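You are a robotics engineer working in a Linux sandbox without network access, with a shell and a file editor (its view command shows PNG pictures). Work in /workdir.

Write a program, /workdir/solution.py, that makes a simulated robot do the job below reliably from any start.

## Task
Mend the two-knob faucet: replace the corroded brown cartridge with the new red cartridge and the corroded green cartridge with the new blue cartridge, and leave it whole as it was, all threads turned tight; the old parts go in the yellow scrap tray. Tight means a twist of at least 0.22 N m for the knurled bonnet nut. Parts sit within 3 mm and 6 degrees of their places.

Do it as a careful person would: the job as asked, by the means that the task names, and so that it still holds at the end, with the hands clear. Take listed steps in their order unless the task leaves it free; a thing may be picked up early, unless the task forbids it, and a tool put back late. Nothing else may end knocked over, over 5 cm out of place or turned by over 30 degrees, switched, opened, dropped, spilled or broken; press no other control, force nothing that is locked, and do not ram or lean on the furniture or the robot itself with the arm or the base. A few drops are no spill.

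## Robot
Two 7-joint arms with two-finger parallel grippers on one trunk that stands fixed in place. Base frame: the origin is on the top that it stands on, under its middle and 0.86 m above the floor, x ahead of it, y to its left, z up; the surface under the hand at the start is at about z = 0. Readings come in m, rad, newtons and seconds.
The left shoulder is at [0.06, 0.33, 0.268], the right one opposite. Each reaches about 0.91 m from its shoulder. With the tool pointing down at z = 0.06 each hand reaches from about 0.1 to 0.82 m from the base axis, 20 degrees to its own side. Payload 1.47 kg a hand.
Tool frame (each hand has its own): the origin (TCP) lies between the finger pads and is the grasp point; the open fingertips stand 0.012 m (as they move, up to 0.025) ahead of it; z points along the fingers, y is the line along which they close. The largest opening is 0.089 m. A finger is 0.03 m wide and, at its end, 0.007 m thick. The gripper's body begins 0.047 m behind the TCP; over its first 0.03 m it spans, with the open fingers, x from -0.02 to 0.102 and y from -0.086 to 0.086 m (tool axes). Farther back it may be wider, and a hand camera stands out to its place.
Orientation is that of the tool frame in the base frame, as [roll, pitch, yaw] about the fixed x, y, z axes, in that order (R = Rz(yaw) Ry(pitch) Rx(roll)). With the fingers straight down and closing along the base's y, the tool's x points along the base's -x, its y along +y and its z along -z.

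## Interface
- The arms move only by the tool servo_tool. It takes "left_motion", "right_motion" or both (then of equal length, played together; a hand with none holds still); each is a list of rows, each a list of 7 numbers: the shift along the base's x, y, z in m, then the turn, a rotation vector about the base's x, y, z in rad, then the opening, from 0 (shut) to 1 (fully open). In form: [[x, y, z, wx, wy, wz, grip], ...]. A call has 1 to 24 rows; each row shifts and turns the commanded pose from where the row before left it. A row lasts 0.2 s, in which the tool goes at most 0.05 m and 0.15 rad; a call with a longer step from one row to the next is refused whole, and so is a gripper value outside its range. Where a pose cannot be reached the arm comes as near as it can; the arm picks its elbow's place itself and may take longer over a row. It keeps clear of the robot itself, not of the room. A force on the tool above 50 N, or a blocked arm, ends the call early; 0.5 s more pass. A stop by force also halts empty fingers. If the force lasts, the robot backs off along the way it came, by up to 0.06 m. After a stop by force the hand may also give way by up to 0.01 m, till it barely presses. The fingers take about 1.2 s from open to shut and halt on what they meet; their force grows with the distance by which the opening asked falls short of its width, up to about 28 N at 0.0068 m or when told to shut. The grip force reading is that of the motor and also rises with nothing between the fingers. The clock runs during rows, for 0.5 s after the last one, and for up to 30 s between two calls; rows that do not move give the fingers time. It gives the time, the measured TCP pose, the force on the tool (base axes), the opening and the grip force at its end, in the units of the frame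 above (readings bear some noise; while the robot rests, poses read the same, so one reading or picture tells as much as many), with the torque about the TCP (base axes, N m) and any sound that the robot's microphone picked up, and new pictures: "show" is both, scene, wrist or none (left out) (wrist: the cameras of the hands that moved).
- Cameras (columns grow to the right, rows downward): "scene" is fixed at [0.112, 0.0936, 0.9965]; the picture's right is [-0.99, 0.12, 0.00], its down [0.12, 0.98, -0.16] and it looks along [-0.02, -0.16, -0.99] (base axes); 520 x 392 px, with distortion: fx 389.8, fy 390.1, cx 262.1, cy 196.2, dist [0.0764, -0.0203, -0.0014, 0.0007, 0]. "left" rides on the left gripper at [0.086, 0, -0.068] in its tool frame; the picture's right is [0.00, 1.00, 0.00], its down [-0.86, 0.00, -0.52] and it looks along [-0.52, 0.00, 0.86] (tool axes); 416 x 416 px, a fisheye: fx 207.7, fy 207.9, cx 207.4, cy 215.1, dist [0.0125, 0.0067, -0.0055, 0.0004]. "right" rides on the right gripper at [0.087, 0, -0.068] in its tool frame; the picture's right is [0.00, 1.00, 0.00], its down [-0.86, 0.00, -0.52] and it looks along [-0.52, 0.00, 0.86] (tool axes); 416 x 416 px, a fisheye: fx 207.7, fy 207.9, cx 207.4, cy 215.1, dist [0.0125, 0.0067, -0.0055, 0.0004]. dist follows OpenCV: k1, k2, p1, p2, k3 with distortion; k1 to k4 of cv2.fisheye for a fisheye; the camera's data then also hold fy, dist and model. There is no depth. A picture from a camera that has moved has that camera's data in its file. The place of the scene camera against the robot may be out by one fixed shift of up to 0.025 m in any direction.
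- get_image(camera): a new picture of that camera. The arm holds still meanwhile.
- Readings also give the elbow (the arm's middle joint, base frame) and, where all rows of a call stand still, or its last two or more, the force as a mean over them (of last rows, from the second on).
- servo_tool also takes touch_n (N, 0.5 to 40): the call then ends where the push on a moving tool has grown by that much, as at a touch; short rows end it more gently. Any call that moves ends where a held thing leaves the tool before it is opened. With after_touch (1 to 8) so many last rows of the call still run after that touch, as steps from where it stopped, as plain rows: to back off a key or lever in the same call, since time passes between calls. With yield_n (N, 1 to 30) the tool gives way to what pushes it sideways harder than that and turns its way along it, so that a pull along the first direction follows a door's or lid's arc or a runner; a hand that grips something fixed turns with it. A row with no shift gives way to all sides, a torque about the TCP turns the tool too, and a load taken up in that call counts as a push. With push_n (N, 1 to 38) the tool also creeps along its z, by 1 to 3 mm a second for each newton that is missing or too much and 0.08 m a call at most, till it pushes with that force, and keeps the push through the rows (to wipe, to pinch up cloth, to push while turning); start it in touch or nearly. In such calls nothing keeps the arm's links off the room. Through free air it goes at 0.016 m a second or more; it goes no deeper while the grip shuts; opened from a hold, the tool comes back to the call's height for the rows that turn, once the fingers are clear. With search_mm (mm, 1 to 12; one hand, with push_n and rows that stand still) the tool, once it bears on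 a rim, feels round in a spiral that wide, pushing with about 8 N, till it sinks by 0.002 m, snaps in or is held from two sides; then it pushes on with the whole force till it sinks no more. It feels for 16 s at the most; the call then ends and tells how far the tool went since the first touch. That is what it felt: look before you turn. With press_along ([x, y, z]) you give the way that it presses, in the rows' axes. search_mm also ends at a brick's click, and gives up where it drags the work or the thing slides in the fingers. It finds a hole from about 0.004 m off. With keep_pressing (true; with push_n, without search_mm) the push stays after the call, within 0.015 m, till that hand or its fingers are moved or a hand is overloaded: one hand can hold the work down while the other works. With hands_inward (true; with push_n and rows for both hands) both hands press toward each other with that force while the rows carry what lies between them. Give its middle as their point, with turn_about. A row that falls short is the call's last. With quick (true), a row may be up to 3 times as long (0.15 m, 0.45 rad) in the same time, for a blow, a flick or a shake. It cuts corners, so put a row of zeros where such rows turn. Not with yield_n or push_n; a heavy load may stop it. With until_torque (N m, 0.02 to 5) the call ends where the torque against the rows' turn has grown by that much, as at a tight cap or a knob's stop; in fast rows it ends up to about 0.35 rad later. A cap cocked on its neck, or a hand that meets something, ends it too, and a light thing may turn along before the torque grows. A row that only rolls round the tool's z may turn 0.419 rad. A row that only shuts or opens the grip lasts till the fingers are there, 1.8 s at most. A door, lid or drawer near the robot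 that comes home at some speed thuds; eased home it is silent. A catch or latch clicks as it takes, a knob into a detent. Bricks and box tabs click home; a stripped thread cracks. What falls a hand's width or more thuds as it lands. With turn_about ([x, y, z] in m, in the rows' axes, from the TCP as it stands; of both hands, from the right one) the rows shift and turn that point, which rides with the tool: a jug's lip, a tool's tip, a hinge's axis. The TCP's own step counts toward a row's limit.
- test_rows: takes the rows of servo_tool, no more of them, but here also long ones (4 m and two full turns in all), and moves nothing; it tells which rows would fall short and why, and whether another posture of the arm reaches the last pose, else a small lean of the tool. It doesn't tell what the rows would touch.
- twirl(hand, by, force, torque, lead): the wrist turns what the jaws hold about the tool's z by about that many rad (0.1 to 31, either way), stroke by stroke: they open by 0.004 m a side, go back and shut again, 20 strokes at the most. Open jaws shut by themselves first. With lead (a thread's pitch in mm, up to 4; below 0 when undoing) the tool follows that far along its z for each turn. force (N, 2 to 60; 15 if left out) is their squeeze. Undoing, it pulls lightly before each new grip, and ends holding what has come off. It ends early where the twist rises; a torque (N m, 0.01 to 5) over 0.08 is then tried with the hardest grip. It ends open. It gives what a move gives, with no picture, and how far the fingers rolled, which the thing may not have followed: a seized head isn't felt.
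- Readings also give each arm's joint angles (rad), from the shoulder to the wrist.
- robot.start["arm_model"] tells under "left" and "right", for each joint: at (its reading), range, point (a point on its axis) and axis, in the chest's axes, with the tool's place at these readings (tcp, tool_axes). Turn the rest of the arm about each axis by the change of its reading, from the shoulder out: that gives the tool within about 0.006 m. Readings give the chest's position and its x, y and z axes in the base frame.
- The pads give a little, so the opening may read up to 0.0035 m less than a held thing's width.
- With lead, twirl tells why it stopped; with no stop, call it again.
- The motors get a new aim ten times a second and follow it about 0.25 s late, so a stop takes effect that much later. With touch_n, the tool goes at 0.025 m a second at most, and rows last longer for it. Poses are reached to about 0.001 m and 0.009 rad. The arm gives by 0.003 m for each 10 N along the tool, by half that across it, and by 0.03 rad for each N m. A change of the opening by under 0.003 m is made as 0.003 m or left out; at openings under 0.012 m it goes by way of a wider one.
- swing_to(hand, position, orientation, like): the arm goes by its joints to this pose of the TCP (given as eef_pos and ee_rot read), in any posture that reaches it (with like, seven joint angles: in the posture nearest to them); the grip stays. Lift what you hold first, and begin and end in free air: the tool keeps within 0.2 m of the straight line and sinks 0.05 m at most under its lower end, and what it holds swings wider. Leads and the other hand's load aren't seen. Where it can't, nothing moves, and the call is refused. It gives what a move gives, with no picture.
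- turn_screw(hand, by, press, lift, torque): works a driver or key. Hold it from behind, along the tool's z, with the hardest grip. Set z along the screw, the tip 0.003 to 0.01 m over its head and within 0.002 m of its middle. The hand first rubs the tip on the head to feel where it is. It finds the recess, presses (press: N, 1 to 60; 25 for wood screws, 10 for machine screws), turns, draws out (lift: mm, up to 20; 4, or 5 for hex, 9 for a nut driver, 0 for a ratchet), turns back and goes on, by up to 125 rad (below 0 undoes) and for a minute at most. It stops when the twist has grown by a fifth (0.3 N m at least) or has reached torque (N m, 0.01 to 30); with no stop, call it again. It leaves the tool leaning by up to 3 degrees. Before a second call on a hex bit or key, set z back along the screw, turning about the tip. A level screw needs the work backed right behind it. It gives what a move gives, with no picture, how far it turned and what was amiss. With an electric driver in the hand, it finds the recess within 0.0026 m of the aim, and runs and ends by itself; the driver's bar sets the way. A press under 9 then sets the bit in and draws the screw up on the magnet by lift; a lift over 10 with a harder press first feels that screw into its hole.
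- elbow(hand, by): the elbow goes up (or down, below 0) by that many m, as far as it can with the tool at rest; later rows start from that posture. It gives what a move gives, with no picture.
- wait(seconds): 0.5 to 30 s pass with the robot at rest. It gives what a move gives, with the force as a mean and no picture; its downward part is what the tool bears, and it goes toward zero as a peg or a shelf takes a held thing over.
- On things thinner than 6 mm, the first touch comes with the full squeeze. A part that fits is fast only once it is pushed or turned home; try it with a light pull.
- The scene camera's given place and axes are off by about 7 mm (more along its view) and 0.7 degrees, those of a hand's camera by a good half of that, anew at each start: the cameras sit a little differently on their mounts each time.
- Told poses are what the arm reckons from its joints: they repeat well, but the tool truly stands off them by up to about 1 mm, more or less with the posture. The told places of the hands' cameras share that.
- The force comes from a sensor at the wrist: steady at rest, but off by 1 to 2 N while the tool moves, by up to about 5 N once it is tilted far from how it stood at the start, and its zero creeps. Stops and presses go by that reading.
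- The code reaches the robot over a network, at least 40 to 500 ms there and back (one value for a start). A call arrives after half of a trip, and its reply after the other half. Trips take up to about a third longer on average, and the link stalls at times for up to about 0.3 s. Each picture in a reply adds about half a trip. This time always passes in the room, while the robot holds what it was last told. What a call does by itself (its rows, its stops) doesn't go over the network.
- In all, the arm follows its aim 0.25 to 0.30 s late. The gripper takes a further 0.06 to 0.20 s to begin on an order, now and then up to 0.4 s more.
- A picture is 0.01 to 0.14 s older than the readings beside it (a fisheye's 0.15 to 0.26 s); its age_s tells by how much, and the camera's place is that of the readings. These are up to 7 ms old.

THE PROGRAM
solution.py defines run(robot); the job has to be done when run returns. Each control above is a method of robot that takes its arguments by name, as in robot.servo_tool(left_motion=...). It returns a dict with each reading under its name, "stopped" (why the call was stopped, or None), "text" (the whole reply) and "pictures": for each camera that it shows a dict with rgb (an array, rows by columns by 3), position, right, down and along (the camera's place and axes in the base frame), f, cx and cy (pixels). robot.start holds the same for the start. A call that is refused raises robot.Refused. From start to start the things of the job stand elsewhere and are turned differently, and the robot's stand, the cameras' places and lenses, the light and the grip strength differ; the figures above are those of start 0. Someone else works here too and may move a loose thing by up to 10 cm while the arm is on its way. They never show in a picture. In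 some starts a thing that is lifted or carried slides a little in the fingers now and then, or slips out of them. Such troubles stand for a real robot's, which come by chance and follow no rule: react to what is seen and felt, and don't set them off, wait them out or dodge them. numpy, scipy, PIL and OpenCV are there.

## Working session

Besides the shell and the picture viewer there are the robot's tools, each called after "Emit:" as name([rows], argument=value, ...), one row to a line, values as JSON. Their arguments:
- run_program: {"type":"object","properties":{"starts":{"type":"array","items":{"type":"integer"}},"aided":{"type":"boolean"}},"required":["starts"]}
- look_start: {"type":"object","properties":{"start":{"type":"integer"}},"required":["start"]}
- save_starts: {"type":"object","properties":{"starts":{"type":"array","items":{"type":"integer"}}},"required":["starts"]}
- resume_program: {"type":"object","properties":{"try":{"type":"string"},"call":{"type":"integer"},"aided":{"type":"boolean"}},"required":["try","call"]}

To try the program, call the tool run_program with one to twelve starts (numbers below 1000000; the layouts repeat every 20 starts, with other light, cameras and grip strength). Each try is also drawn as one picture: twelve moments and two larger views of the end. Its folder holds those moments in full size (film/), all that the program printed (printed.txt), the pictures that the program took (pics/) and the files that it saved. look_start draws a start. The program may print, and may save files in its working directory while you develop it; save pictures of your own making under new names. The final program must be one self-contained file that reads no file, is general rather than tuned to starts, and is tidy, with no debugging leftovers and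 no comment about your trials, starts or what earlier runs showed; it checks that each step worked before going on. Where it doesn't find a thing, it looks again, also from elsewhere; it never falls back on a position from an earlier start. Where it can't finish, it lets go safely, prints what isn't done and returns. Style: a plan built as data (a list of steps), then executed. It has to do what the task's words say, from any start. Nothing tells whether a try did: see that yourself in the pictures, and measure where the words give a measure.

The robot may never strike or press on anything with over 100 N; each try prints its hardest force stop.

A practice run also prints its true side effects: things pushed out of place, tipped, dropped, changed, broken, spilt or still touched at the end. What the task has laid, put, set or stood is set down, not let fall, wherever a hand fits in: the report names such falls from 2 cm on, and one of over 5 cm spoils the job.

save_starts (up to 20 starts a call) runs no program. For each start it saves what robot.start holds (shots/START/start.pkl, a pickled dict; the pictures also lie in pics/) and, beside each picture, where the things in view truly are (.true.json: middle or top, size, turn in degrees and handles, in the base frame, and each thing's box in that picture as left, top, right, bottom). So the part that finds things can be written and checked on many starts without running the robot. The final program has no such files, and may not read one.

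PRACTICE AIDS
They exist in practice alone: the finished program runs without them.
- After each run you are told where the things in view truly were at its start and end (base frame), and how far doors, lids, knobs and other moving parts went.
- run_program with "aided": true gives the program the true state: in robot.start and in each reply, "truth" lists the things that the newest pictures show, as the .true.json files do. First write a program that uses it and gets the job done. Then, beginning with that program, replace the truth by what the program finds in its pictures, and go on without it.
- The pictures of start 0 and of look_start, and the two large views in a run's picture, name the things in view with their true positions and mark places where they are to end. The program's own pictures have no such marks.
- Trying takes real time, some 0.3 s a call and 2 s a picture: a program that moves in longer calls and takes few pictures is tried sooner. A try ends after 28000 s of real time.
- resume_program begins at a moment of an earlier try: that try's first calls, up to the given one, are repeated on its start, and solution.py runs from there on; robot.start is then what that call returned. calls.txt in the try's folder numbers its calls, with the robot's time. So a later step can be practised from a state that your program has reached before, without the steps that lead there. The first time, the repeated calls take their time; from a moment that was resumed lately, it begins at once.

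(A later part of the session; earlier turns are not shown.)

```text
truly, at the start (base frame, m): new red cartridge middle [0.21, 0.012, 0.042], turned 24.0 degrees; new blue cartridge middle [0.155, -0.059, 0.01], turned -94.0 degrees; chrome spout cover middle [0.301, 0.02, 0.096], turned -90.0 degrees; red faucet knob middle [0.335, 0.071, 0.106], turned -90.0 degrees; blue faucet knob middle [0.335, -0.031, 0.106], turned -90.0 degrees; scrap top [0.345, 0.228, 0.016], turned -90.0 degrees; brush washer key middle [0.46, -0.12, 0.038], slid to -0.0 (shut 0.0, open 0.003); faucet body middle [0.335, 0.02, 0.045], turned -90.0 degrees; brush washer middle [0.513, -0.14, 0.073], turned -90.0 degrees; rechargeable battery middle [0.536, 0.004, 0.058], turned 0.0 degrees; faucet repair board middle [0.295, 0.02, 0.02], turned -90.0 degrees; shaker cradle middle [0.505, 0.048, 0.049], turned to -0.0 degrees (shut 0.0, open 8.0); shaker start key middle [0.46, 0.065, 0.035], slid to -0.0 (shut 0.0, open 0.003); polish shaker middle [0.498, 0.04, 0.03], turned -90.0 degrees; yellow scrap tray middle [0.345, 0.228, 0.023], turned -90.0 degrees; toothbrush dock plug middle [0.726, -0.24, 0.192], turned -90.0 degrees
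truly, at the end (base frame, m): chrome spout cover middle [0.301, 0.023, 0.096], turned -91.0 degrees; red faucet knob middle [0.336, 0.073, 0.106], turned -92.0 degrees; blue faucet knob middle [0.335, -0.029, 0.106], turned -91.0 degrees; corroded brown cartridge middle [0.355, 0.204, 0.046], turned -61.0 degrees; corroded green cartridge middle [0.356, 0.256, 0.046], turned -61.0 degrees; scrap top [0.345, 0.23, 0.016], turned -90.0 degrees; flosser wand middle [0.471, -0.49, 0.126], turned -90.0 degrees; nail lamp timer key middle [0.498, 0.438, 0.086], slid to -0.0 (shut 0.0, open 0.003); flosser switch middle [0.492, -0.435, 0.038], turned to -0.0 degrees (shut 0.0, open 50.0); brush washer key middle [0.46, -0.12, 0.038], slid to -0.0 (shut 0.0, open 0.003); gel nail swatch middle [0.272, 0.42, 0.004], turned 0.0 degrees; brush washer middle [0.513, -0.14, 0.073], turned -90.0 degrees; water flosser middle [0.551, -0.46, 0.088], turned -90.0 degrees; gel nail swatch middle [0.272, 0.48, 0.004], turned 0.0 degrees; toothbrush dock middle [0.59, -0.3, 0.021], turned -90.0 degrees; gel nail swatch middle [0.272, 0.36, 0.004], turned 0.0 degrees
truly, parts that move: brush washer key slides from 0 (shut) to 3 (open) mm: -0 at the start, -0 to -0 on the way, -0 at the end; shaker cradle turns from 0 (shut) to 8 (open) degrees: -0 at the start, -0 to -0 on the way, -0 at the end; shaker start key slides from 0 (shut) to 3 (open) mm: -0 at the start, -0 to -0 on the way, -0 at the end; charger switch turns from 0 (shut) to 50 (open) degrees: -0 at the start, -0 to -0 on the way, -0 at the end; flosser switch turns from 0 (shut) to 50 (open) degrees: -0 at the start, -0 to -0 on the way, -0 at the end; nail lamp timer key slides from 0 (shut) to 3 (open) mm: -0 at the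 start, -0 to -0 on the way, -0 at the end; wax warmer dial turns from 0 (shut) to 200 (open) degrees: 0 at the start, 0 to 0 on the way, 0 at the end; wax warmer lid turns from 0 (shut) to 105 (open) degrees: -0 at the start, -0 to -0 on the way, -0 at the end
check_scrap brown cartridge: no hand finds a way there
check_scrap brown cartridge: the tray is not found
check_scrap brown cartridge: the tray is not found
check_scrap brown cartridge: no hand finds a way there
check_scrap brown cartridge: the tray is not found
Not done: check_scrap brown cartridge; check_scrap green cartridge; inspect

start 52: the program ran to its end; ended at 1387 s after 983 calls; force stops 0; side effects: none; picture: runs/025_start52/film.png
truly, at the start (base frame, m): new red cartridge middle [0.152, -0.081, 0.01], turned 89.0 degrees; new blue cartridge middle [0.268, -0.113, 0.042], turned 142.0 degrees; chrome spout cover middle [0.301, 0.02, 0.096], turned -90.0 degrees; red faucet knob middle [0.335, 0.071, 0.106], turned -90.0 degrees; blue faucet knob middle [0.335, -0.031, 0.106], turned -90.0 degrees; scrap top [0.345, 0.228, 0.016], turned -90.0 degrees; brush washer key middle [0.46, -0.12, 0.038], slid to -0.0 (shut 0.0, open 0.003); faucet body middle [0.335, 0.02, 0.045], turned -90.0 degrees; yellow scrap tray middle [0.345, 0.228, 0.023], turned -90.0 degrees; rechargeable battery middle [0.536, 0.004, 0.058], turned 0.0 degrees; brush washer middle [0.513, -0.14, 0.073], turned -90.0 degrees; shaker cradle middle [0.505, 0.048, 0.049], turned to -0.0 degrees (shut 0.0, open 8.0); shaker start key middle [0.46, 0.065, 0.035], slid to -0.0 (shut 0.0, open 0.003); faucet repair board middle [0.295, 0.02, 0.02], turned -90.0 degrees; charger switch middle [0.515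, 0.24, 0.027], turned to -0.0 degrees (shut 0.0, open 50.0); polish shaker middle [0.498, 0.04, 0.03], turned -90.0 degrees
truly, at the end (base frame, m): chrome spout cover middle [0.3, 0.019, 0.096], turned -91.0 degrees; red faucet knob middle [0.335, 0.07, 0.106], turned -91.0 degrees; blue faucet knob middle [0.334, -0.032, 0.106], turned -91.0 degrees; corroded brown cartridge middle [0.357, 0.2, 0.046], turned -61.0 degrees; corroded green cartridge middle [0.334, 0.255, 0.046], turned -89.0 degrees; scrap top [0.346, 0.227, 0.016], turned -90.0 degrees; gel nail swatch middle [0.272, 0.48, 0.004], turned 0.0 degrees; gel nail swatch middle [0.272, 0.42, 0.004], turned 0.0 degrees; gel nail swatch middle [0.272, 0.36, 0.004], turned 0.0 degrees; nail lamp timer key middle [0.498, 0.438, 0.086], slid to -0.0 (shut 0.0, open 0.003); filling jug middle [0.307, 0.679, 0.063], turned 100.0 degrees; nail lamp middle [0.483, 0.41, 0.042], turned -90.0 degrees; flosser wand middle [0.471, -0.49, 0.126], turned -90.0 degrees; wax warmer dial middle [0.458, 0.64, 0.034], turned to 0.0 degrees (shut 0.0, open 200.0); beaker middle [0.26, -0.47, 0.043], turned 0.0 degrees; wax warmer lid middle [0.55, 0.64, 0.12], turned to -0.0 degrees (shut 0.0, open 105.0)
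truly, parts that move: brush washer key slides from 0 (shut) to 3 (open) mm: -0 at the start, -0 to -0 on the way, -0 at the end; shaker cradle turns from 0 (shut) to 8 (open) degrees: -0 at the start, -0 to -0 on the way, -0 at the end; shaker start key slides from 0 (shut) to 3 (open) mm: -0 at the start, -0 to -0 on the way, -0 at the end; charger switch turns from 0 (shut) to 50 (open) degrees: -0 at the start, -0 to -0 on the way, -0 at the end; flosser switch turns from 0 (shut) to 50 (open) degrees: -0 at the start, -0 to -0 on the way, -0 at the end; nail lamp timer key slides from 0 (shut) to 3 (open) mm: -0 at the start, -0 to -0 on the way, -0 at the end; wax warmer lid turns from 0 (shut) to 105 (open) degrees: -0 at the start, -0 to -0 on the way, -0 at the end; wax warmer dial turns from 0 (shut) to 200 (open) degrees: 0 at the start, 0 to 0 on the way, 0 at the end
check_scrap brown cartridge: no hand finds a way there
check_scrap brown cartridge: no hand finds a way there
check_scrap brown cartridge: no hand finds a way there
check_scrap brown cartridge: no hand finds a way there
check_scrap brown cartridge: no hand finds a way there
Not done: check_scrap brown cartridge; check_scrap green cartridge; inspect

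start 56: the program ran to its end; ended at 832 s after 579 calls; force stops 0; side effects: none; picture: runs/025_start56/film.png
truly, at the start (base frame, m): new red cartridge middle [0.098, -0.141, 0.01], turned -91.0 degrees; new blue cartridge middle [0.247, -0.102, 0.042], turned -78.0 degrees; chrome spout cover middle [0.251, 0.07, 0.096], turned -90.0 degrees; red faucet knob middle [0.285, 0.121, 0.106], turned -90.0 degrees; blue faucet knob middle [0.285, 0.019, 0.106], turned -90.0 degrees; scrap top [0.295, 0.278, 0.016], turned -90.0 degrees; brush washer key middle [0.41, -0.07, 0.038], slid to -0.0 (shut 0.0, open 0.003); rechargeable battery middle [0.486, 0.054, 0.058], turned 0.0 degrees; brush washer middle [0.463, -0.09, 0.073], turned -90.0 degrees; shaker cradle middle [0.455, 0.098, 0.049], turned to -0.0 degrees (shut 0.0, open 8.0); faucet body middle [0.285, 0.07, 0.045], turned -90.0 degrees; shaker start key middle [0.41, 0.115, 0.035], slid to -0.0 (shut 0.0, open 0.003); polish shaker middle [0.448, 0.09, 0.03], turned -90.0 degrees; brush washer plug middle [0.676, 0.21, 0.192], turned -90.0 degrees; battery charger plug middle [0.676, 0.27, 0.192], turned -90.0 degrees; faucet repair board middle [0.245, 0.07, 0.02], turned -90.0 degrees
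truly, at the end (base frame, m): new red cartridge middle [0.283, 0.131, 0.082], turned 175.0 degrees; new blue cartridge middle [0.247, -0.094, 0.042], turned -78.0 degrees; chrome spout cover middle [0.242, -0.276, 0.052], turned 1.0 degrees; knurled bonnet nut middle [0.228, -0.136, 0.021], turned 100.0 degrees; knurled bonnet nut middle [0.285, 0.028, 0.075], turned -89.0 degrees; red faucet knob middle [0.182, -0.004, 0.028], turned 61.0 degrees; blue faucet knob middle [0.307, -0.058, 0.028], turned -90.0 degrees; corroded brown cartridge middle [0.306, 0.26, 0.046], turned -87.0 degrees; corroded green cartridge middle [0.286, 0.028, 0.082], turned -89.0 degrees; scrap top [0.293, 0.286, 0.016], turned -90.0 degrees; faucet body middle [0.284, 0.079, 0.045], turned -89.0 degrees; faucet repair board middle [0.244, 0.078, 0.02], turned -90.0 degrees; brush washer key middle [0.41, -0.07, 0.038], slid to -0.0 (shut 0.0, open 0.003); shaker start key middle [0.41, 0.115, 0.035], slid to -0.0 (shut 0.0, open 0.003); shaker cradle middle [0.455, 0.098, 0.049], turned to -0.0 degrees (shut 0.0, open 8.0); rechargeable battery middle [0.486, 0.054, 0.058], turned 0.0 degrees
truly, parts that move: brush washer key slides from 0 (shut) to 3 (open) mm: -0 at the start, -0 to -0 on the way, -0 at the end; shaker cradle turns from 0 (shut) to 8 (open) degrees: -0 at the start, -0 to -0 on the way, -0 at the end; shaker start key slides from 0 (shut) to 3 (open) mm: -0 at the start, -0 to -0 on the way, -0 at the end; charger switch turns from 0 (shut) to 50 (open) degrees: -0 at the start, -0 to -0 on the way, -0 at the end; flosser switch turns from 0 (shut) to 50 (open) degrees: -0 at the start, -0 to -0 on the way, -0 at the end; nail lamp timer key slides from 0 (shut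) to 3 (open) mm: -0 at the start, -0 to -0 on the way, -0 at the end
screw_on red nut: the red nut does not go onto its seat
screw_on red nut: the red nut does not go onto its seat
screw_on red nut: no hand finds a way there
screw_on red nut: no hand finds a way there
screw_on red nut: no hand finds a way there
Not done: screw_on red nut; take_off blue nut; scrap green cartridge; insert blue cartridge; screw_on blue nut; fit_cover cover; fit_knob red knob; fit_knob blue knob; check_scrap brown cartridge; check_scrap green cartridge; inspect

start 57: the program ran to its end; ended at 1868 s after 1291 calls; force stops 0; side effects: none; picture: runs/025_start57/film.png
truly, at the start (base frame, m): new red cartridge middle [0.134, -0.009, 0.03], turned 24.0 degrees; new blue cartridge middle [0.307, -0.136, 0.042], turned -127.0 degrees; chrome spout cover middle [0.251, 0.07, 0.096], turned -90.0 degrees; red faucet knob middle [0.285, 0.121, 0.106], turned -90.0 degrees; blue faucet knob middle [0.285, 0.019, 0.106], turned -90.0 degrees; scrap top [0.295, 0.278, 0.016], turned -90.0 degrees; nail lamp timer key middle [0.448, 0.488, 0.086], slid to -0.0 (shut 0.0, open 0.003); nail lamp middle [0.433, 0.46, 0.042], turned -90.0 degrees; battery charger plug middle [0.676, 0.27, 0.192], turned -90.0 degrees; yellow scrap tray middle [0.295, 0.278, 0.023], turned -90.0 degrees; brush washer key middle [0.41, -0.07, 0.038], slid to -0.0 (shut 0.0, open 0.003); rechargeable battery middle [0.486, 0.054, 0.058], turned 0.0 degrees; battery charger middle [0.493, 0.25, 0.024], turned -90.0 degrees; brush washer plug middle [0.676, 0.21, 0.192], turned -90.0 degrees; shaker cradle middle [0.455, 0.098, 0.049], turned to -0.0 degrees (shut 0.0, open 8.0);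 brush washer middle [0.463, -0.09, 0.073], turned -90.0 degrees
truly, at the end (base frame, m): chrome spout cover middle [0.253, 0.073, 0.096], turned -90.0 degrees; red faucet knob middle [0.286, 0.123, 0.106], turned -91.0 degrees; blue faucet knob middle [0.286, 0.021, 0.106], turned -91.0 degrees; corroded brown cartridge middle [0.306, 0.254, 0.046], turned -91.0 degrees; corroded green cartridge middle [0.307, 0.306, 0.046], turned -60.0 degrees; scrap top [0.295, 0.281, 0.016], turned -90.0 degrees; nail lamp timer key middle [0.448, 0.488, 0.086], slid to -0.0 (shut 0.0, open 0.003); flosser wand middle [0.421, -0.44, 0.126], turned -90.0 degrees; flosser switch middle [0.442, -0.385, 0.038], turned to -0.0 degrees (shut 0.0, open 50.0); brush washer key middle [0.41, -0.07, 0.038], slid to -0.0 (shut 0.0, open 0.003); nail lamp middle [0.433, 0.46, 0.042], turned -90.0 degrees; brush washer middle [0.463, -0.09, 0.073], turned -90.0 degrees; water flosser middle [0.501, -0.41, 0.088], turned -90.0 degrees; water flosser plug middle [0.676, -0.25, 0.192], turned -90.0 degrees; toothbrush dock middle [0.54, -0.25, 0.021], turned -90.0 degrees; toothbrush dock plug middle [0.676, -0.19, 0.192], turned -90.0 degrees
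truly, parts that move: nail lamp timer key slides from 0 (shut) to 3 (open) mm: -0 at the start, -0 to -0 on the way, -0 at the end; brush washer key slides from 0 (shut) to 3 (open) mm: -0 at the start, -0 to -0 on the way, -0 at the end; shaker cradle turns from 0 (shut) to 8 (open) degrees: -0 at the start, -0 to -0 on the way, -0 at the end; shaker start key slides from 0 (shut) to 3 (open) mm: -0 at the start, -0 to -0 on the way, -0 at the end; flosser switch turns from 0 (shut) to 50 (open) degrees: -0 at the start, -0 to -0 on the way, -0 at the end; charger switch turns from 0 (shut) to 50 (open) degrees: -0 at the start, -0 to -0 on the way, -0 at the end; wax warmer dial turns from 0 (shut) to 200 (open) degrees: 0 at the start, 0 to 0 on the way, 0 at the end
take_off cover: the cover slipped out of the fingers
check_scrap brown cartridge: the brown cartridge is not found
check_scrap brown cartridge: the tray is not found
check_scrap brown cartridge: no hand finds a way there
check_scrap brown cartridge: the tray is not found
check_scrap brown cartridge: the tray is not found
Not done: check_scrap brown cartridge; check_scrap green cartridge; inspect

start 58: the program ran to its end; ended at 1432 s after 992 calls; force stops 0; side effects: none; picture: runs/025_start58/film.png
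truly, at the start (base frame, m): new red cartridge middle [0.132, -0.112, 0.03], turned 80.0 degrees; new blue cartridge middle [0.334, -0.144, 0.042], turned 7.0 degrees; chrome spout cover middle [0.251, -0.03, 0.096], turned -90.0 degrees; red faucet knob middle [0.285, 0.021, 0.106], turned -90.0 degrees; blue faucet knob middle [0.285, -0.081, 0.106], turned -90.0 degrees; scrap top [0.295, 0.178, 0.016], turned -90.0 degrees; brush washer key middle [0.41, -0.17, 0.038], slid to -0.0 (shut 0.0, open 0.003); brush washer plug middle [0.676, 0.11, 0.192], turned -90.0 degrees; rechargeable battery middle [0.486, -0.046, 0.058], turned 0.0 degrees; faucet body middle [0.285, -0.03, 0.045], turned -90.0 degrees; battery charger plug middle [0.676, 0.17, 0.192], turned -90.0 degrees; brush washer middle [0.463, -0.19, 0.073], turned -90.0 degrees; shaker cradle middle [0.455, -0.002, 0.049], turned to -0.0 degrees (shut 0.0, open 8.0); shaker start key middle [0.41, 0.015, 0.035], slid to -0.0 (shut 0.0, open 0.003); charger switch middle [0.465, 0.19, 0.027], turned to -0.0 degrees (shut 0.0, open 50.0); yellow scrap tray middle [0.295, 0.178, 0.023], turned -90.0 degrees
truly, at the end (base frame, m): chrome spout cover middle [0.252, -0.022, 0.096], turned -90.0 degrees; red faucet knob middle [0.285, 0.028, 0.106], turned -124.0 degrees; blue faucet knob middle [0.285, -0.074, 0.106], turned -90.0 degrees; corroded brown cartridge middle [0.304, 0.161, 0.046], turned -91.0 degrees; corroded green cartridge middle [0.306, 0.213, 0.046], turned -151.0 degrees; scrap top [0.294, 0.185, 0.016], turned -90.0 degrees; gel nail swatch middle [0.222, 0.43, 0.004], turned 0.0 degrees; gel nail swatch middle [0.222, 0.37, 0.004], turned 0.0 degrees; gel nail swatch middle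 [0.222, 0.31, 0.004], turned 0.0 degrees; nail lamp timer key middle [0.448, 0.388, 0.086], slid to -0.0 (shut 0.0, open 0.003); filling jug middle [0.257, 0.629, 0.063], turned 100.0 degrees; flosser wand middle [0.421, -0.54, 0.126], turned -90.0 degrees; nail lamp middle [0.433, 0.36, 0.042], turned -90.0 degrees; flosser switch middle [0.442, -0.485, 0.038], turned to -0.0 degrees (shut 0.0, open 50.0); wax warmer lid middle [0.5, 0.59, 0.12], turned to -0.0 degrees (shut 0.0, open 105.0); beaker middle [0.21, -0.52, 0.043], turned 0.0 degrees
truly, parts that move: brush washer key slides from 0 (shut) to 3 (open) mm: -0 at the start, -0 to -0 on the way, -0 at the end; shaker cradle turns from 0 (shut) to 8 (open) degrees: -0 at the start, -0 to -0 on the way, -0 at the end; shaker start key slides from 0 (shut) to 3 (open) mm: -0 at the start, -0 to -0 on the way, -0 at the end; charger switch turns from 0 (shut) to 50 (open) degrees: -0 at the start, -0 to -0 on the way, -0 at the end; flosser switch turns from 0 (shut) to 50 (open) degrees: -0 at the start, -0 to -0 on the way, -0 at the end; nail lamp timer key slides from 0 (shut) to 3 (open) mm: -0 at the start, -0 to -0 on the way, -0 at the end; wax warmer lid turns from 0 (shut) to 105 (open) degrees: -0 at the start, -0 to -0 on the way, -0 at the end; wax warmer dial turns from 0 (shut) to 200 (open) degrees: 0 at the start, 0 to 0 on the way, 0 at the end
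check_scrap brown cartridge: no hand finds a way there
check_scrap brown cartridge: no hand finds a way there
check_scrap brown cartridge: no hand finds a way there
check_scrap brown cartridge: no hand finds a way there
check_scrap brown cartridge: no hand finds a way there
Not done: check_scrap brown cartridge; check_scrap green cartridge; inspect

start 59: the program ran to its end; ended at 1929 s after 1177 calls; force stops 0; side effects: none; picture: runs/025_start59/film.png
truly, at the start (base frame, m): new red cartridge middle [0.232, -0.183, 0.042], turned 150.0 degrees; new blue cartridge middle [0.356, -0.031, 0.03], turned -156.0 degrees; chrome spout cover middle [0.251, 0.02, 0.096], turned -90.0 degrees; red faucet knob middle [0.285, 0.071, 0.106], turned -90.0 degrees; blue faucet knob middle [0.285, -0.031, 0.106], turned -90.0 degrees; scrap top [0.295, 0.228, 0.016], turned -90.0 degrees; charger switch middle [0.465, 0.24, 0.027], turned to -0.0 degrees (shut 0.0, open 50.0); brush washer key middle [0.41, -0.12, 0.038], slid to -0.0 (shut 0.0, open 0.003); toothbrush dock plug middle [0.676, -0.24, 0.192], turned -90.0 degrees; brush washer middle [0.463, -0.14, 0.073], turned -90.0 degrees; battery charger plug middle [0.676, 0.22, 0.192], turned -90.0 degrees; battery charger middle [0.493, 0.2, 0.024], turned -90.0 degrees; brush washer plug middle [0.676, 0.16, 0.192], turned -90.0 degrees; yellow scrap tray middle [0.295, 0.228, 0.023], turned -90.0 degrees; shaker start key middle [0.41, 0.065, 0.035], slid to -0.0 (shut 0.0, open 0.003); shaker cradle middle [0.455, 0.048, 0.049], turned to -0.0 degrees (shut 0.0, open 8.0)
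truly, at the end (base frame, m): chrome spout cover middle [0.253, 0.023, 0.096], turned -91.0 degrees; red faucet knob middle [0.287, 0.072, 0.106], turned -92.0 degrees; blue faucet knob middle [0.286, -0.03, 0.106], turned -91.0 degrees; corroded brown cartridge middle [0.307, 0.203, 0.046], turned -90.0 degrees; corroded green cartridge middle [0.308, 0.256, 0.046], turned -89.0 degrees; scrap top [0.296, 0.229, 0.016], turned -90.0 degrees; gel nail swatch middle [0.222, 0.48, 0.004], turned 0.0 degrees; gel nail swatch middle [0.222, 0.42, 0.004], turned 0.0 degrees; gel nail swatch middle [0.222, 0.36, 0.004], turned 0.0 degrees; nail lamp timer key middle [0.448, 0.438, 0.086], slid to -0.0 (shut 0.0, open 0.003); filling jug middle [0.257, 0.679, 0.063], turned 100.0 degrees; flosser wand middle [0.421, -0.49, 0.126], turned -90.0 degrees; nail lamp middle [0.433, 0.41, 0.042], turned -90.0 degrees; wax warmer dial middle [0.408, 0.64, 0.034], turned to 0.0 degrees (shut 0.0, open 200.0); flosser switch middle [0.442, -0.435, 0.038], turned to -0.0 degrees (shut 0.0, open 50.0); beaker middle [0.21, -0.47, 0.043], turned 0.0 degrees
truly, parts that move: charger switch turns from 0 (shut) to 50 (open) degrees: -0 at the start, -0 to -0 on the way, -0 at the end; brush washer key slides from 0 (shut) to 3 (open) mm: -0 at the start, -0 to -0 on the way, -0 at the end; shaker start key slides from 0 (shut) to 3 (open) mm: -0 at the start, -0 to -0 on the way, -0 at the end; shaker cradle turns from 0 (shut) to 8 (open) degrees: -0 at the start, -0 to -0 on the way, -0 at the end; nail lamp timer key slides from 0 (shut) to 3 (open) mm: -0 at the start, -0 to -0 on the way, -0 at the end; flosser switch turns from 0 (shut) to 50 (open) degrees: -0 at the start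, -0 to -0 on the way, -0 at the end; wax warmer lid turns from 0 (shut) to 105 (open) degrees: -0 at the start, -0 to -0 on the way, -0 at the end; wax warmer dial turns from 0 (shut) to 200 (open) degrees: 0 at the start, 0 to 0 on the way, 0 at the end
check_scrap brown cartridge: no hand finds a way there
check_scrap brown cartridge: no hand finds a way there
check_scrap brown cartridge: no hand finds a way there
check_scrap brown cartridge: no hand finds a way there
check_scrap brown cartridge: no hand finds a way there
Not done: check_scrap brown cartridge; check_scrap green cartridge; inspect
```

```bash
cd /workdir; W=170 dev/L 025_start52 "===== ('check_scrap'" | grep -vE "^ *#|view" | head -24; echo; W=190 dev/L 025_start43 "===== ('scrap', 'green" | grep -vE "view" | sed -n 14,40p
```

```text
===== ('check_scrap', 'brown cartridge') calls 760 t 1062.1 real 20:52:14
> check_scrap brown cartridge
  > locate tray
    > ranked tray 
    < ranked [('0.41', '[0.347 0.225 0.023] tilt 0 ERR [0.8 -1.9 0.] tt 0 ty -90.0')]
  < locate [0.347 0.225 0.023] tilt 0 ERR [0.8 -1.9 0.] tt 0 ty -90.0
  > locate brown cartridge
    > ranked brown cartridge 
    < ranked []
    > ranked brown cartridge 
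    < ranked [('0.21', '[0.307 0.48 0.01] tilt 90 ERR [-49.9 280.2 -35.7] tt 0 ty -61.0')]
    > ranked brown cartridge 
    < ranked [('0.23', '[0.309 0.479 0.01] tilt 90')]
  < locate [0.309 0.479 0.01] tilt 90
  > scrap brown cartridge
    > stand_up brown cartridge
      > park brown cartridge
      > pick brown cartridge
         TROUBLE no hand finds a way there
       TROUBLE no hand finds a way there
     TROUBLE no hand finds a way there
   TROUBLE no hand finds a way there
> back_off 
> check_scrap brown cartridge

       #515 r t750 1 {'touch_n': 5} [0.3393 0.0691 0.1073] j7 -2.43 F [-1.0, 0.3, -0.7] Tz 0.0 g 0.0307 
       #516 r t751 1 [0.338 0.0699 0.1074] j7 -2.43 F [-1.2, 0.3, -0.6] Tz 0.0 g 0.0307 
       #517 r t752 1 [0.3381 0.0698 0.1074] j7 -2.43 F [-1.1, 0.3, -0.5] Tz 0.0 g 0.0307 
     #518 r t753 1 [0.3382 0.069 0.1072] j7 -2.44 F [-1.5, -2.2, -0.3] Tz -0.01 g 0.0149 
   #519 r t756 9 {'yield_n': 1.5} [0.3382 0.0705 0.1434] j7 -2.38 F [-1.2, 0.1, -1.1] Tz -0.01 g 0.0152 
  > pick green cartridge
   TROUBLE no hand finds a way there
> back_off 
   #520 r t758 8 {'yield_n': 1.5} [0.3385 0.0697 0.1739] j7 -2.33 F [-1.1, 0.3, -0.9] Tz -0.01 g 0.0152 
   #521 r t759 1 [0.3384 0.0701 0.1799] j7 -2.32 F [-1.1, 0.3, -1.0] Tz -0.01 g 0.0152 
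   #522 l t760 1 [0.3293 0.4396 0.2988] j7 -2.08 F [0.2, 0.2, 0.6] Tz 0.01 g 0.0578 
> scrap green cartridge
  > pick green cartridge
   TROUBLE no hand finds a way there
> back_off 
   #523 r t761 1 [0.3385 0.0699 0.1796] j7 -2.32 F [-1.3, 0.3, -0.8] Tz -0.01 g 0.0152 
   #524 l t763 1 [0.3293 0.4396 0.2987] j7 -2.08 F [0.2, 0.2, 0.7] Tz 0.0 g 0.0696 
> scrap green cartridge
  > pick green cartridge
   TROUBLE no hand finds a way there
> back_off 
   #525 r t764 1 [0.3385 0.0699 0.1796] j7 -2.32 F [-1.2, 0.3, -0.8] Tz -0.02 g 0.0152 
   #526 l t765 1 [0.3293 0.4396 0.2987] j7 -2.08 F [0.2, 0.3, 0.8] Tz 0.0 g 0.0815 
> scrap green cartridge
  > pick green cartridge
   TROUBLE no hand finds a way there
> back_off 
```

```bash
cd /workdir && ls src dev && cat src/1_core.py src/2_view.py
```

```text
dev:
L
all.pkl
build.sh
cal009.pkl
collect.py
core.py
dbg.py
exp1.py
exp10.py
exp11.py
exp12.py
exp13.py
exp2.py
exp3.py
exp4.py
exp5.py
exp6.py
exp7.py
exp8.py
exp9.py
layer.py
lg.sh
lib0.py
m.png
mont.py
off.py
ol.py
p1.py
pk.py
sc0.png
sc1.png
sc2.png
sc3.png
t1.py
t2.py
t3.py
view.py
vw.py

src:
1_core.py
2_view.py
3_things.py
4_motion.py
5_find.py
6_handle.py
7_job.py
"""Mend a two-knob faucet: swap both cartridges and put everything back together."""
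import heapq
import math
from collections import namedtuple
from contextlib import suppress

import cv2
import numpy as np
from scipy.optimize import least_squares, minimize
from scipy.spatial.transform import Rotation

FULL_GAP = 0.0887
STIFFNESS = 2800        # N for each m that the arm gives along the tool
AHEAD, LEFT, UP = np.eye(3)
DOWN = np.diag([-1.0, 1.0, -1.0])       # fingers down, closing along y, camera towards the robot


class Trouble(Exception):
    """A step did not work."""


# ---------------------------------------------------------------- geometry

def vec(*values):
    return np.array(values, float)


def unit(v):
    return np.asarray(v, float) / np.linalg.norm(v)


def turn(axis, angle):
    """The rotation matrix about a unit axis."""
    x, y, z = axis
    k = np.array([[0, -z, y], [z, 0, -x], [-y, x, 0]], float)
    return np.eye(3) + math.sin(angle) * k + (1 - math.cos(angle)) * (k @ k)


def rotvec(matrix):
    return Rotation.from_matrix(matrix).as_rotvec()


def spun(vector):
    return Rotation.from_rotvec(vector).as_matrix()


def angle_between(one, other):
    return math.acos(np.clip((np.trace(one @ other.T) - 1) / 2, -1, 1))


def down(yaw):
    """Fingers straight down, turned by yaw about the vertical."""
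    return turn(UP, yaw) @ DOWN


def levelled(rot):
    """The fingers-down axes nearest to these."""
    return down(math.atan2(-rot[0, 1], rot[1, 1]))


def around(count):
    return np.linspace(-math.pi, math.pi, count, endpoint=False)


def at_height(point, z):
    return vec(point[0], point[1], z)


def apart(one, other):
    """The level distance between two points."""
    return math.hypot(one[0] - other[0], one[1] - other[1])


class Pose(namedtuple("Pose", "pos rot")):
    """A place and axes."""

    def __call__(self, points):
        return np.asarray(points, float) @ self.rot.T + self.pos

    def __matmul__(self, other):
        return Pose(self(other.pos), self.rot @ other.rot)

    def inverse(self):
        return Pose(-self.pos @ self.rot, self.rot.T)

    def raised(self, by):
        return Pose(self.pos + by * UP, self.rot)

    @property
    def tilt(self):
        return math.acos(np.clip(self.rot[2, 2], -1, 1))


def upright(pos, yaw=0.0):
    return Pose(np.array(pos, float), turn(UP, yaw))


def drum(radius, low, high, x=0.0, y=0.0):
    """Points on the rims of an upright cylinder."""
    return np.array([(x + radius * math.cos(a), y + radius * math.sin(a), z) for z in {low, high} for a in around(20)])


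def block(*spans, pitch=0.015):
    """A lattice of points that fills a box, given by its spans along x, y and z."""
    steps = [np.linspace(low, high, math.ceil(abs(high - low) / pitch) + 1) for low, high in spans]
    return np.stack(np.meshgrid(*steps), -1).reshape(-1, 3)


# ---------------------------------------------------------------- kinematics

class Chain:
    """Forward and inverse kinematics of one arm."""

    def __init__(self, model, chest):
        self.at = np.array(model["at"])
        self.low, self.high = np.array(model["range"]).T
        self.points = np.array(model["point"]) + chest
        self.axes = np.array([unit(a) for a in model["axis"]])
        self.tcp = np.array(model["tcp"]) + chest
        self.rot = Rotation.from_matrix(np.array(model["tool_axes"]).T).as_matrix()

    def forward(self, q):
        """The tool's pose, and each joint's point and axis."""
        rot, shift = np.eye(3), np.zeros(3)
        points, axes = np.empty((7, 3)), np.empty((7, 3))
        for i in range(7):
            points[i], axes[i] = rot @ self.points[i] + shift, rot @ self.axes[i]
            step = turn(axes[i], q[i] - self.at[i])
            rot, shift = step @ rot, step @ (shift - points[i]) + points[i]
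        return Pose(rot @ self.tcp + shift, rot @ self.rot), points, axes

    def solve(self, pose, q, rounds):
        """Joint angles near q that give this pose, or None."""
        for _ in range(rounds):
            now, points, axes = self.forward(q)
            error = np.concatenate([pose.pos - now.pos, 0.25 * rotvec(pose.rot @ now.rot.T)])
            size = np.linalg.norm(error)
            if size < 1e-3:
                return q
            jac = np.vstack([np.cross(axes, now.pos - points).T, 0.25 * axes.T])
            step = jac.T @ np.linalg.solve(jac @ jac.T + 2e-4 * np.eye(6), error * min(1.0, 0.12 / size))
            q = np.clip(q + step, self.low + 0.04, self.high - 0.04)
        return None

    def margin(self, q):
        """How far the joints are from their stops."""
        return float(np.min(np.minimum(q - self.low, self.high - q)))

    def posture(self, pose):
        """The plain elbow-up posture for a pose, or None."""
        wrist = pose((0, 0, -0.25)) - self.points[0]
        q = vec(math.atan2(wrist[1], wrist[0]) * self.axes[0][2], -0.3, 0, 2.1, 0, 1.3, 0)
        now, _, axes = self.forward(q)
        twist = Rotation.from_matrix(pose.rot @ now.rot.T).as_quat()
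        q[6] = (2 * math.atan2(twist[:3] @ axes[6], twist[3]) + math.pi) % math.tau - math.pi
        return self.solve(pose, np.clip(q, self.low + 0.05, self.high - 0.05), rounds=30)


# ---------------------------------------------------------------- the arms

def tip_reach(gap):
    """How far the fingertips stand ahead of the TCP at this opening."""
    return math.sqrt(0.055 ** 2 - (gap / 2 - 0.009) ** 2) - 0.030


HOUSING = np.vstack([block((-0.02, 0.02), (-0.04, 0.04), (-0.047, -0.047)),
                     block((-0.0375, 0.0375), (-0.05, 0.05), (-0.18, -0.062)),
                     block((-0.055, 0.055), (-0.055, 0.055), (-0.31, -0.18), pitch=0.03),
                     block((0.05, 0.102), (-0.016, 0.016), (-0.1, -0.05))])


def hand_points(gap):
    """Points that fill the hand at this opening, in the tool's axes."""
    widths = ((0.0, 0.007), (0.015, 0.008), (0.03, 0.014), (0.045, 0.028), (0.06, 0.042))
    fingers = [block((-0.015, 0.015), (side * gap / 2, side * (gap / 2 + width)), [tip_reach(gap) - back] * 2)
               for side in (-1, 1) for back, width in widths]
    return np.vstack([HOUSING, *fingers])


class Arm:
    """One arm: its readings, the pose that it was last told, and its moves."""

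    def __init__(self, robot, readings, side):
        self.robot, self.readings, self.side = robot, readings, side
        self.sign = 1 if side == "left" else -1
        self.chain = Chain(readings["arm_model"][side], np.array(readings["chest position"]))
        self.aim, self.asked_gap = self.pose, min(self.gap, FULL_GAP)
        self.camera_error, self.camera_gains = np.zeros(6), np.ones(3)
        self.load = self.load_pose = self.load_gap = None
        self.resting = False

    pos = property(lambda self: np.array(self.readings[self.side + "_eef_pos"]))
    rot = property(lambda self: Rotation.from_euler("xyz", self.readings[self.side + "_ee_rot"]).as_matrix())
    pose = property(lambda self: Pose(self.pos, self.rot))
    force = property(lambda self: np.array(self.readings[self.side + "_wrist_force"]))
    torque = property(lambda self: np.array(self.readings[self.side + "_ft_torque"]))
    gap = property(lambda self: self.readings[self.side + "_finger_gap"])
    joints = property(lambda self: np.array(self.readings[self.side + "_joint angles"]))

    def call(self, control, **arguments):
        reply = getattr(self.robot, control)(**arguments)
        self.readings.update(reply)
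        return reply

    def play(self, rows, **options):
        """Run rows of shifts and turns; keep track of the pose that they ask for; stop where the robot does."""
        self.resting = False
        for first in range(0, len(rows), 24):
            part = [[*map(float, row), self.asked_gap / FULL_GAP] for row in rows[first:first + 24]]
            reply = self.call("servo_tool", **{self.side + "_motion": part}, **options)
            ended = reply["stopped"] or "out of reach" in reply["text"]
            for row in np.array(part):
                self.aim = Pose(self.aim.pos + row[:3], spun(row[3:6]) @ self.aim.rot)
            astray = np.linalg.norm(self.pos - self.aim.pos) > 0.006 and np.linalg.norm(self.force) < 3
            if ended or astray or "yield_n" in options or "push_n" in options:
                self.aim = self.pose
            if ended:
                break
        return reply

    def steps_to(self, poses):
        """The shifts and turns that lead from the pose last told through these."""
        return [np.concatenate([goal.pos - last.pos, rotvec(goal.rot @ last.rot.T)])
                for last, goal in zip([self.aim, *poses], poses)]

    def path(self, poses, step=0.045, **options):
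        """Go in straight lines through these poses."""
        rows = []
        for leg in self.steps_to(poses):
            count = max(1, math.ceil(np.linalg.norm(leg[:3]) / step), math.ceil(np.linalg.norm(leg[3:]) / 0.145))
            rows += [leg / count] * count
        return self.play(rows, **options)

    def move(self, pose, **options):
        return self.path([pose], **options)

    def rise(self, by, **options):
        return self.move(self.aim.raised(by), **options)

    def trim(self):
        """Make up for what the tool stands off the pose that it was told."""
        aim = self.aim
        for _ in range(2):
            off = np.concatenate([aim.pos - self.pos, rotvec(aim.rot @ self.rot.T)])
            if np.linalg.norm(off[:3]) > 0.0005 or np.linalg.norm(off[3:]) > 0.008:
                self.play([0.8 * off])
        self.aim = aim

    def roll(self, angle, rise=0.0, **options):
        """Turn about the vertical with the fingers pointing down."""
        count = max(1, math.ceil(abs(angle) / 0.4))
        return self.play([vec(0, 0, rise, 0, 0, angle) / count] * count, **options)

    def wind_back(self, way):
        """Roll the wrist to where a stroke in this direction has the most room."""
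        self.roll(-2.7 * way - self.sign * self.joints[6])

    def stay(self, rows, **options):
        return self.play(np.zeros((rows, 6)), **options)

    def jaws(self, gap, **options):
        self.asked_gap = gap
        return self.stay(1, **options)

    def prepare_jaws(self, gap):
        """Narrow the opening at once, or widen it during the next move."""
        self.asked_gap = gap
        if gap < self.gap - 0.003:
            self.stay(1)

    def push(self, force):
        """Push straight down, giving way to the sides, and ease off again; give what the robot tells."""
        text = self.stay(12, push_n=force, yield_n=1.5)["text"]
        self.rise(max(1.0, self.force[2]) / STIFFNESS, step=0.002, yield_n=1.5)
        return text

    def can_pass(self, poses):
        """Ask the robot whether these poses are in reach, one after the other."""
        rows = [[*map(float, leg), self.asked_gap / FULL_GAP] for leg in self.steps_to(poses)]
        try:
            return "fall short" not in self.robot.test_rows(**{self.side + "_motion": rows})["text"]
        except self.robot.Refused:
            return False

    def view(self):
        """A picture from the hand's camera, once the hand is still."""
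        self.call("wait", seconds=0.5)
        picture = self.call("get_image", camera=self.side)["pictures"][self.side]
        return View(picture, self.rot, self.camera_error, self.camera_gains)


# ---------------------------------------------------------------- pictures

def ramp(value, middle, width):
    return np.clip((value - middle) / width, -1, 1)


# From -1 (not at all) to 1 (fully), given red, green and blue as shares of the brightest of them.
COLOURS = {
    "red": lambda r, g, b: ramp(r - g - abs(g - b), 0.3, 0.2),
    "blue": lambda r, g, b: ramp(b - np.maximum(r, g), 0.17, 0.2),
    "green": lambda r, g, b: np.minimum(ramp(g - r, 0.12, 0.15), ramp(g - b, 0.08, 0.08)),
    "white": lambda r, g, b: ramp(np.minimum(np.minimum(r, g), b), 0.62, 0.15).clip(-0.4),
    "stem": lambda r, g, b: np.minimum(ramp(b, 0.3, -0.1), ramp(g, 0.4, 0.1)).clip(-0.4),
    "brass": lambda r, g, b: np.maximum(ramp(b + 0.6 * (1 - r), 0.23, -0.07), ramp(g - b, 0.42, 0.08)),
    "yellow": lambda r, g, b: np.minimum(ramp(g - b, 0.45, 0.12), ramp(g - r, -0.25, 0.06)),
    "brown": lambda r, g, b: np.minimum(ramp(r - g, 0.27, 0.08), ramp(b - g, -0.27, 0.08)),
}

# A convex piece of a thing: it shows its colour (weight above 0), only hides what is behind it (0),
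# or is a border in which the colour must not go on (below 0).
Mark = namedtuple("Mark", "points colour weight")


class View:
    """A picture from a hand's fisheye camera, whose mounting error is given in the tool's axes."""

    def __init__(self, picture, tool, error=np.zeros(6), gains=np.ones(3)):
        self.picture, self.tool, self.gains = picture, tool, gains
        self.focal, self.middle = vec(picture["f"], picture["fy"]), vec(picture["cx"], picture["cy"])
        self.bend = [*picture["dist"][::-1], 1]
        self.origin = np.array(picture["position"]) + tool @ error[:3]
        self.axes = np.array([picture["right"], picture["down"], picture["along"]]) @ spun(tool @ error[3:]).T
        self.size = np.array(picture["rgb"].shape[1::-1])
        self.maps = {}

    def project(self, points):
        """The pixels of points."""
        local = (points - self.origin) @ self.axes.T
        off = np.hypot(local[..., 0], local[..., 1]) + 1e-9
        angle = np.minimum(np.arctan2(off, local[..., 2]), 1.5)
        return local[..., :2] * (angle * np.polyval(self.bend, angle ** 2) / off)[..., None] * self.focal + self.middle

    def on_level(self, pixel, z):
        """The point at this height, or the points at these heights, that a pixel shows."""
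        plane = (pixel - self.middle) / self.focal
        off = angle = np.linalg.norm(plane) + 1e-9
        for _ in range(5):
            angle = off / np.polyval(self.bend, angle ** 2)
        ray = vec(*(plane / off * math.sin(angle)), math.cos(angle)) @ self.axes
        return self.origin + np.multiply.outer(z - self.origin[2], ray / min(ray[2], -0.05))

    def shows(self, points):
        """Whether points lie in the clear part of the picture, ahead of the fingers."""
        pixels = self.project(points)
        return (np.linalg.norm(pixels - self.middle, axis=-1) < 195) & (pixels[..., 1] < self.middle[1] + 80)

    def sample(self, image, points):
        """The values of an image of this view where it shows the points."""
        pixels = np.clip(np.round(self.project(points)).astype(int), 0, self.size - 1)
        return image[pixels[..., 1], pixels[..., 0]]

    def shade(self, colour):
        """How much each pixel has of a colour."""
        if colour not in self.maps:
            rgb = (self.picture["rgb"] * self.gains).astype(np.float32)
            bright = rgb.max(2)
            if colour == "dark":
                closed = cv2.morphologyEx(bright, cv2.MORPH_CLOSE, np.ones((35, 35), np.uint8))
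                self.maps[colour] = ramp(-bright / (closed + 10), -0.55, 0.25)
            else:
                shares = np.moveaxis(rgb, 2, 0) / (bright + 10)
                self.maps[colour] = COLOURS[colour](*shares) * np.clip((bright - 22) / 25, 0, 1)
        return self.maps[colour]

    def has(self, colour, point, reach):
        """Whether a colour shows within this reach of a point."""
        return self.sample(self.shade(colour), point + reach * block(*[(-0.015, 0.015)] * 3) / 0.015).max() > 0.2

    def blobs(self, colour):
        """The middles and areas of the patches of a colour."""
        _, _, stats, middles = cv2.connectedComponentsWithStats((self.shade(colour) > 0.2).astype(np.uint8))
        return [(middle, area) for middle, area in zip(middles[1:], stats[1:, cv2.CC_STAT_AREA]) if area >= 6]

    def match(self, marks, pose):
        """Paint the marks at a pose, near ones first; give the pixels that bear them out, and all their pixels."""
        free = np.ones(self.size[::-1], np.float32)
        score = area = 0.0
        placed = [(pose(mark.points), mark) for mark in marks]
        placed.sort(key=lambda item: (item[1].weight < 0, np.linalg.norm(item[0].mean(0) - self.origin)))
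        for points, mark in placed:
            hull = cv2.convexHull(self.project(points).astype(np.float32))[:, 0]
            left, top = np.maximum(hull.min(0), 0).astype(int)
            right, bottom = np.minimum(hull.max(0) + 2, self.size).astype(int)
            if len(hull) < 3 or right <= left or bottom <= top:
                continue
            edges = np.roll(hull, -1, 0) - hull
            edges /= np.hypot(*edges.T)[:, None] + 1e-9
            across = edges[:, 1:] * (hull[:, :1] - np.arange(left, right, dtype=np.float32))
            along = edges[:, :1] * (np.arange(top, bottom, dtype=np.float32) - hull[:, 1:])
            window = np.s_[top:bottom, left:right]
            painted = np.clip((across[:, None] + along[:, :, None]).min(0) + 0.5, 0, 1) * free[window]
            free[window] -= painted
            if mark.weight:
                shade = self.shade(mark.colour)[window]
                score += mark.weight * float((painted * (shade if mark.weight > 0 else np.maximum(shade, 0))).sum())
                area += max(mark.weight, 0) * float(painted.sum())
        return score, area

    def quality(self, marks, pose):
        """How well the picture bears out the marks at a pose, from -1 to 1."""
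        score, area = self.match(marks, pose)
        return score / (area + 4)


def score(views, marks, pose):
    return sum(view.match(marks, pose)[0] for view in views)


def fit(views, marks, pose, shifts=(AHEAD, LEFT), turns=()):
    """The pose near this one, shifted along and turned about the given axes, that the views bear out best."""
    pivot = pose(np.vstack([mark.points for mark in marks]).mean(0))
    shifts, turns = np.reshape(shifts, (-1, 3)), np.reshape(turns, (-1, 3))

    def moved(x):
        spin = spun(0.06 * x[len(shifts):] @ turns)
        return Pose(pivot + spin @ (pose.pos - pivot) + 0.002 * x[:len(shifts)] @ shifts, spin @ pose.rot)

    count = len(shifts) + len(turns)
    best = minimize(lambda x: -score(views, marks, moved(x)), np.zeros(count), method="Nelder-Mead",
                    options={"initial_simplex": np.vstack([np.zeros(count), np.eye(count)]),
                             "xatol": 0.03, "fatol": 0.1, "maxfev": 60 * count})
    return moved(best.x)
```

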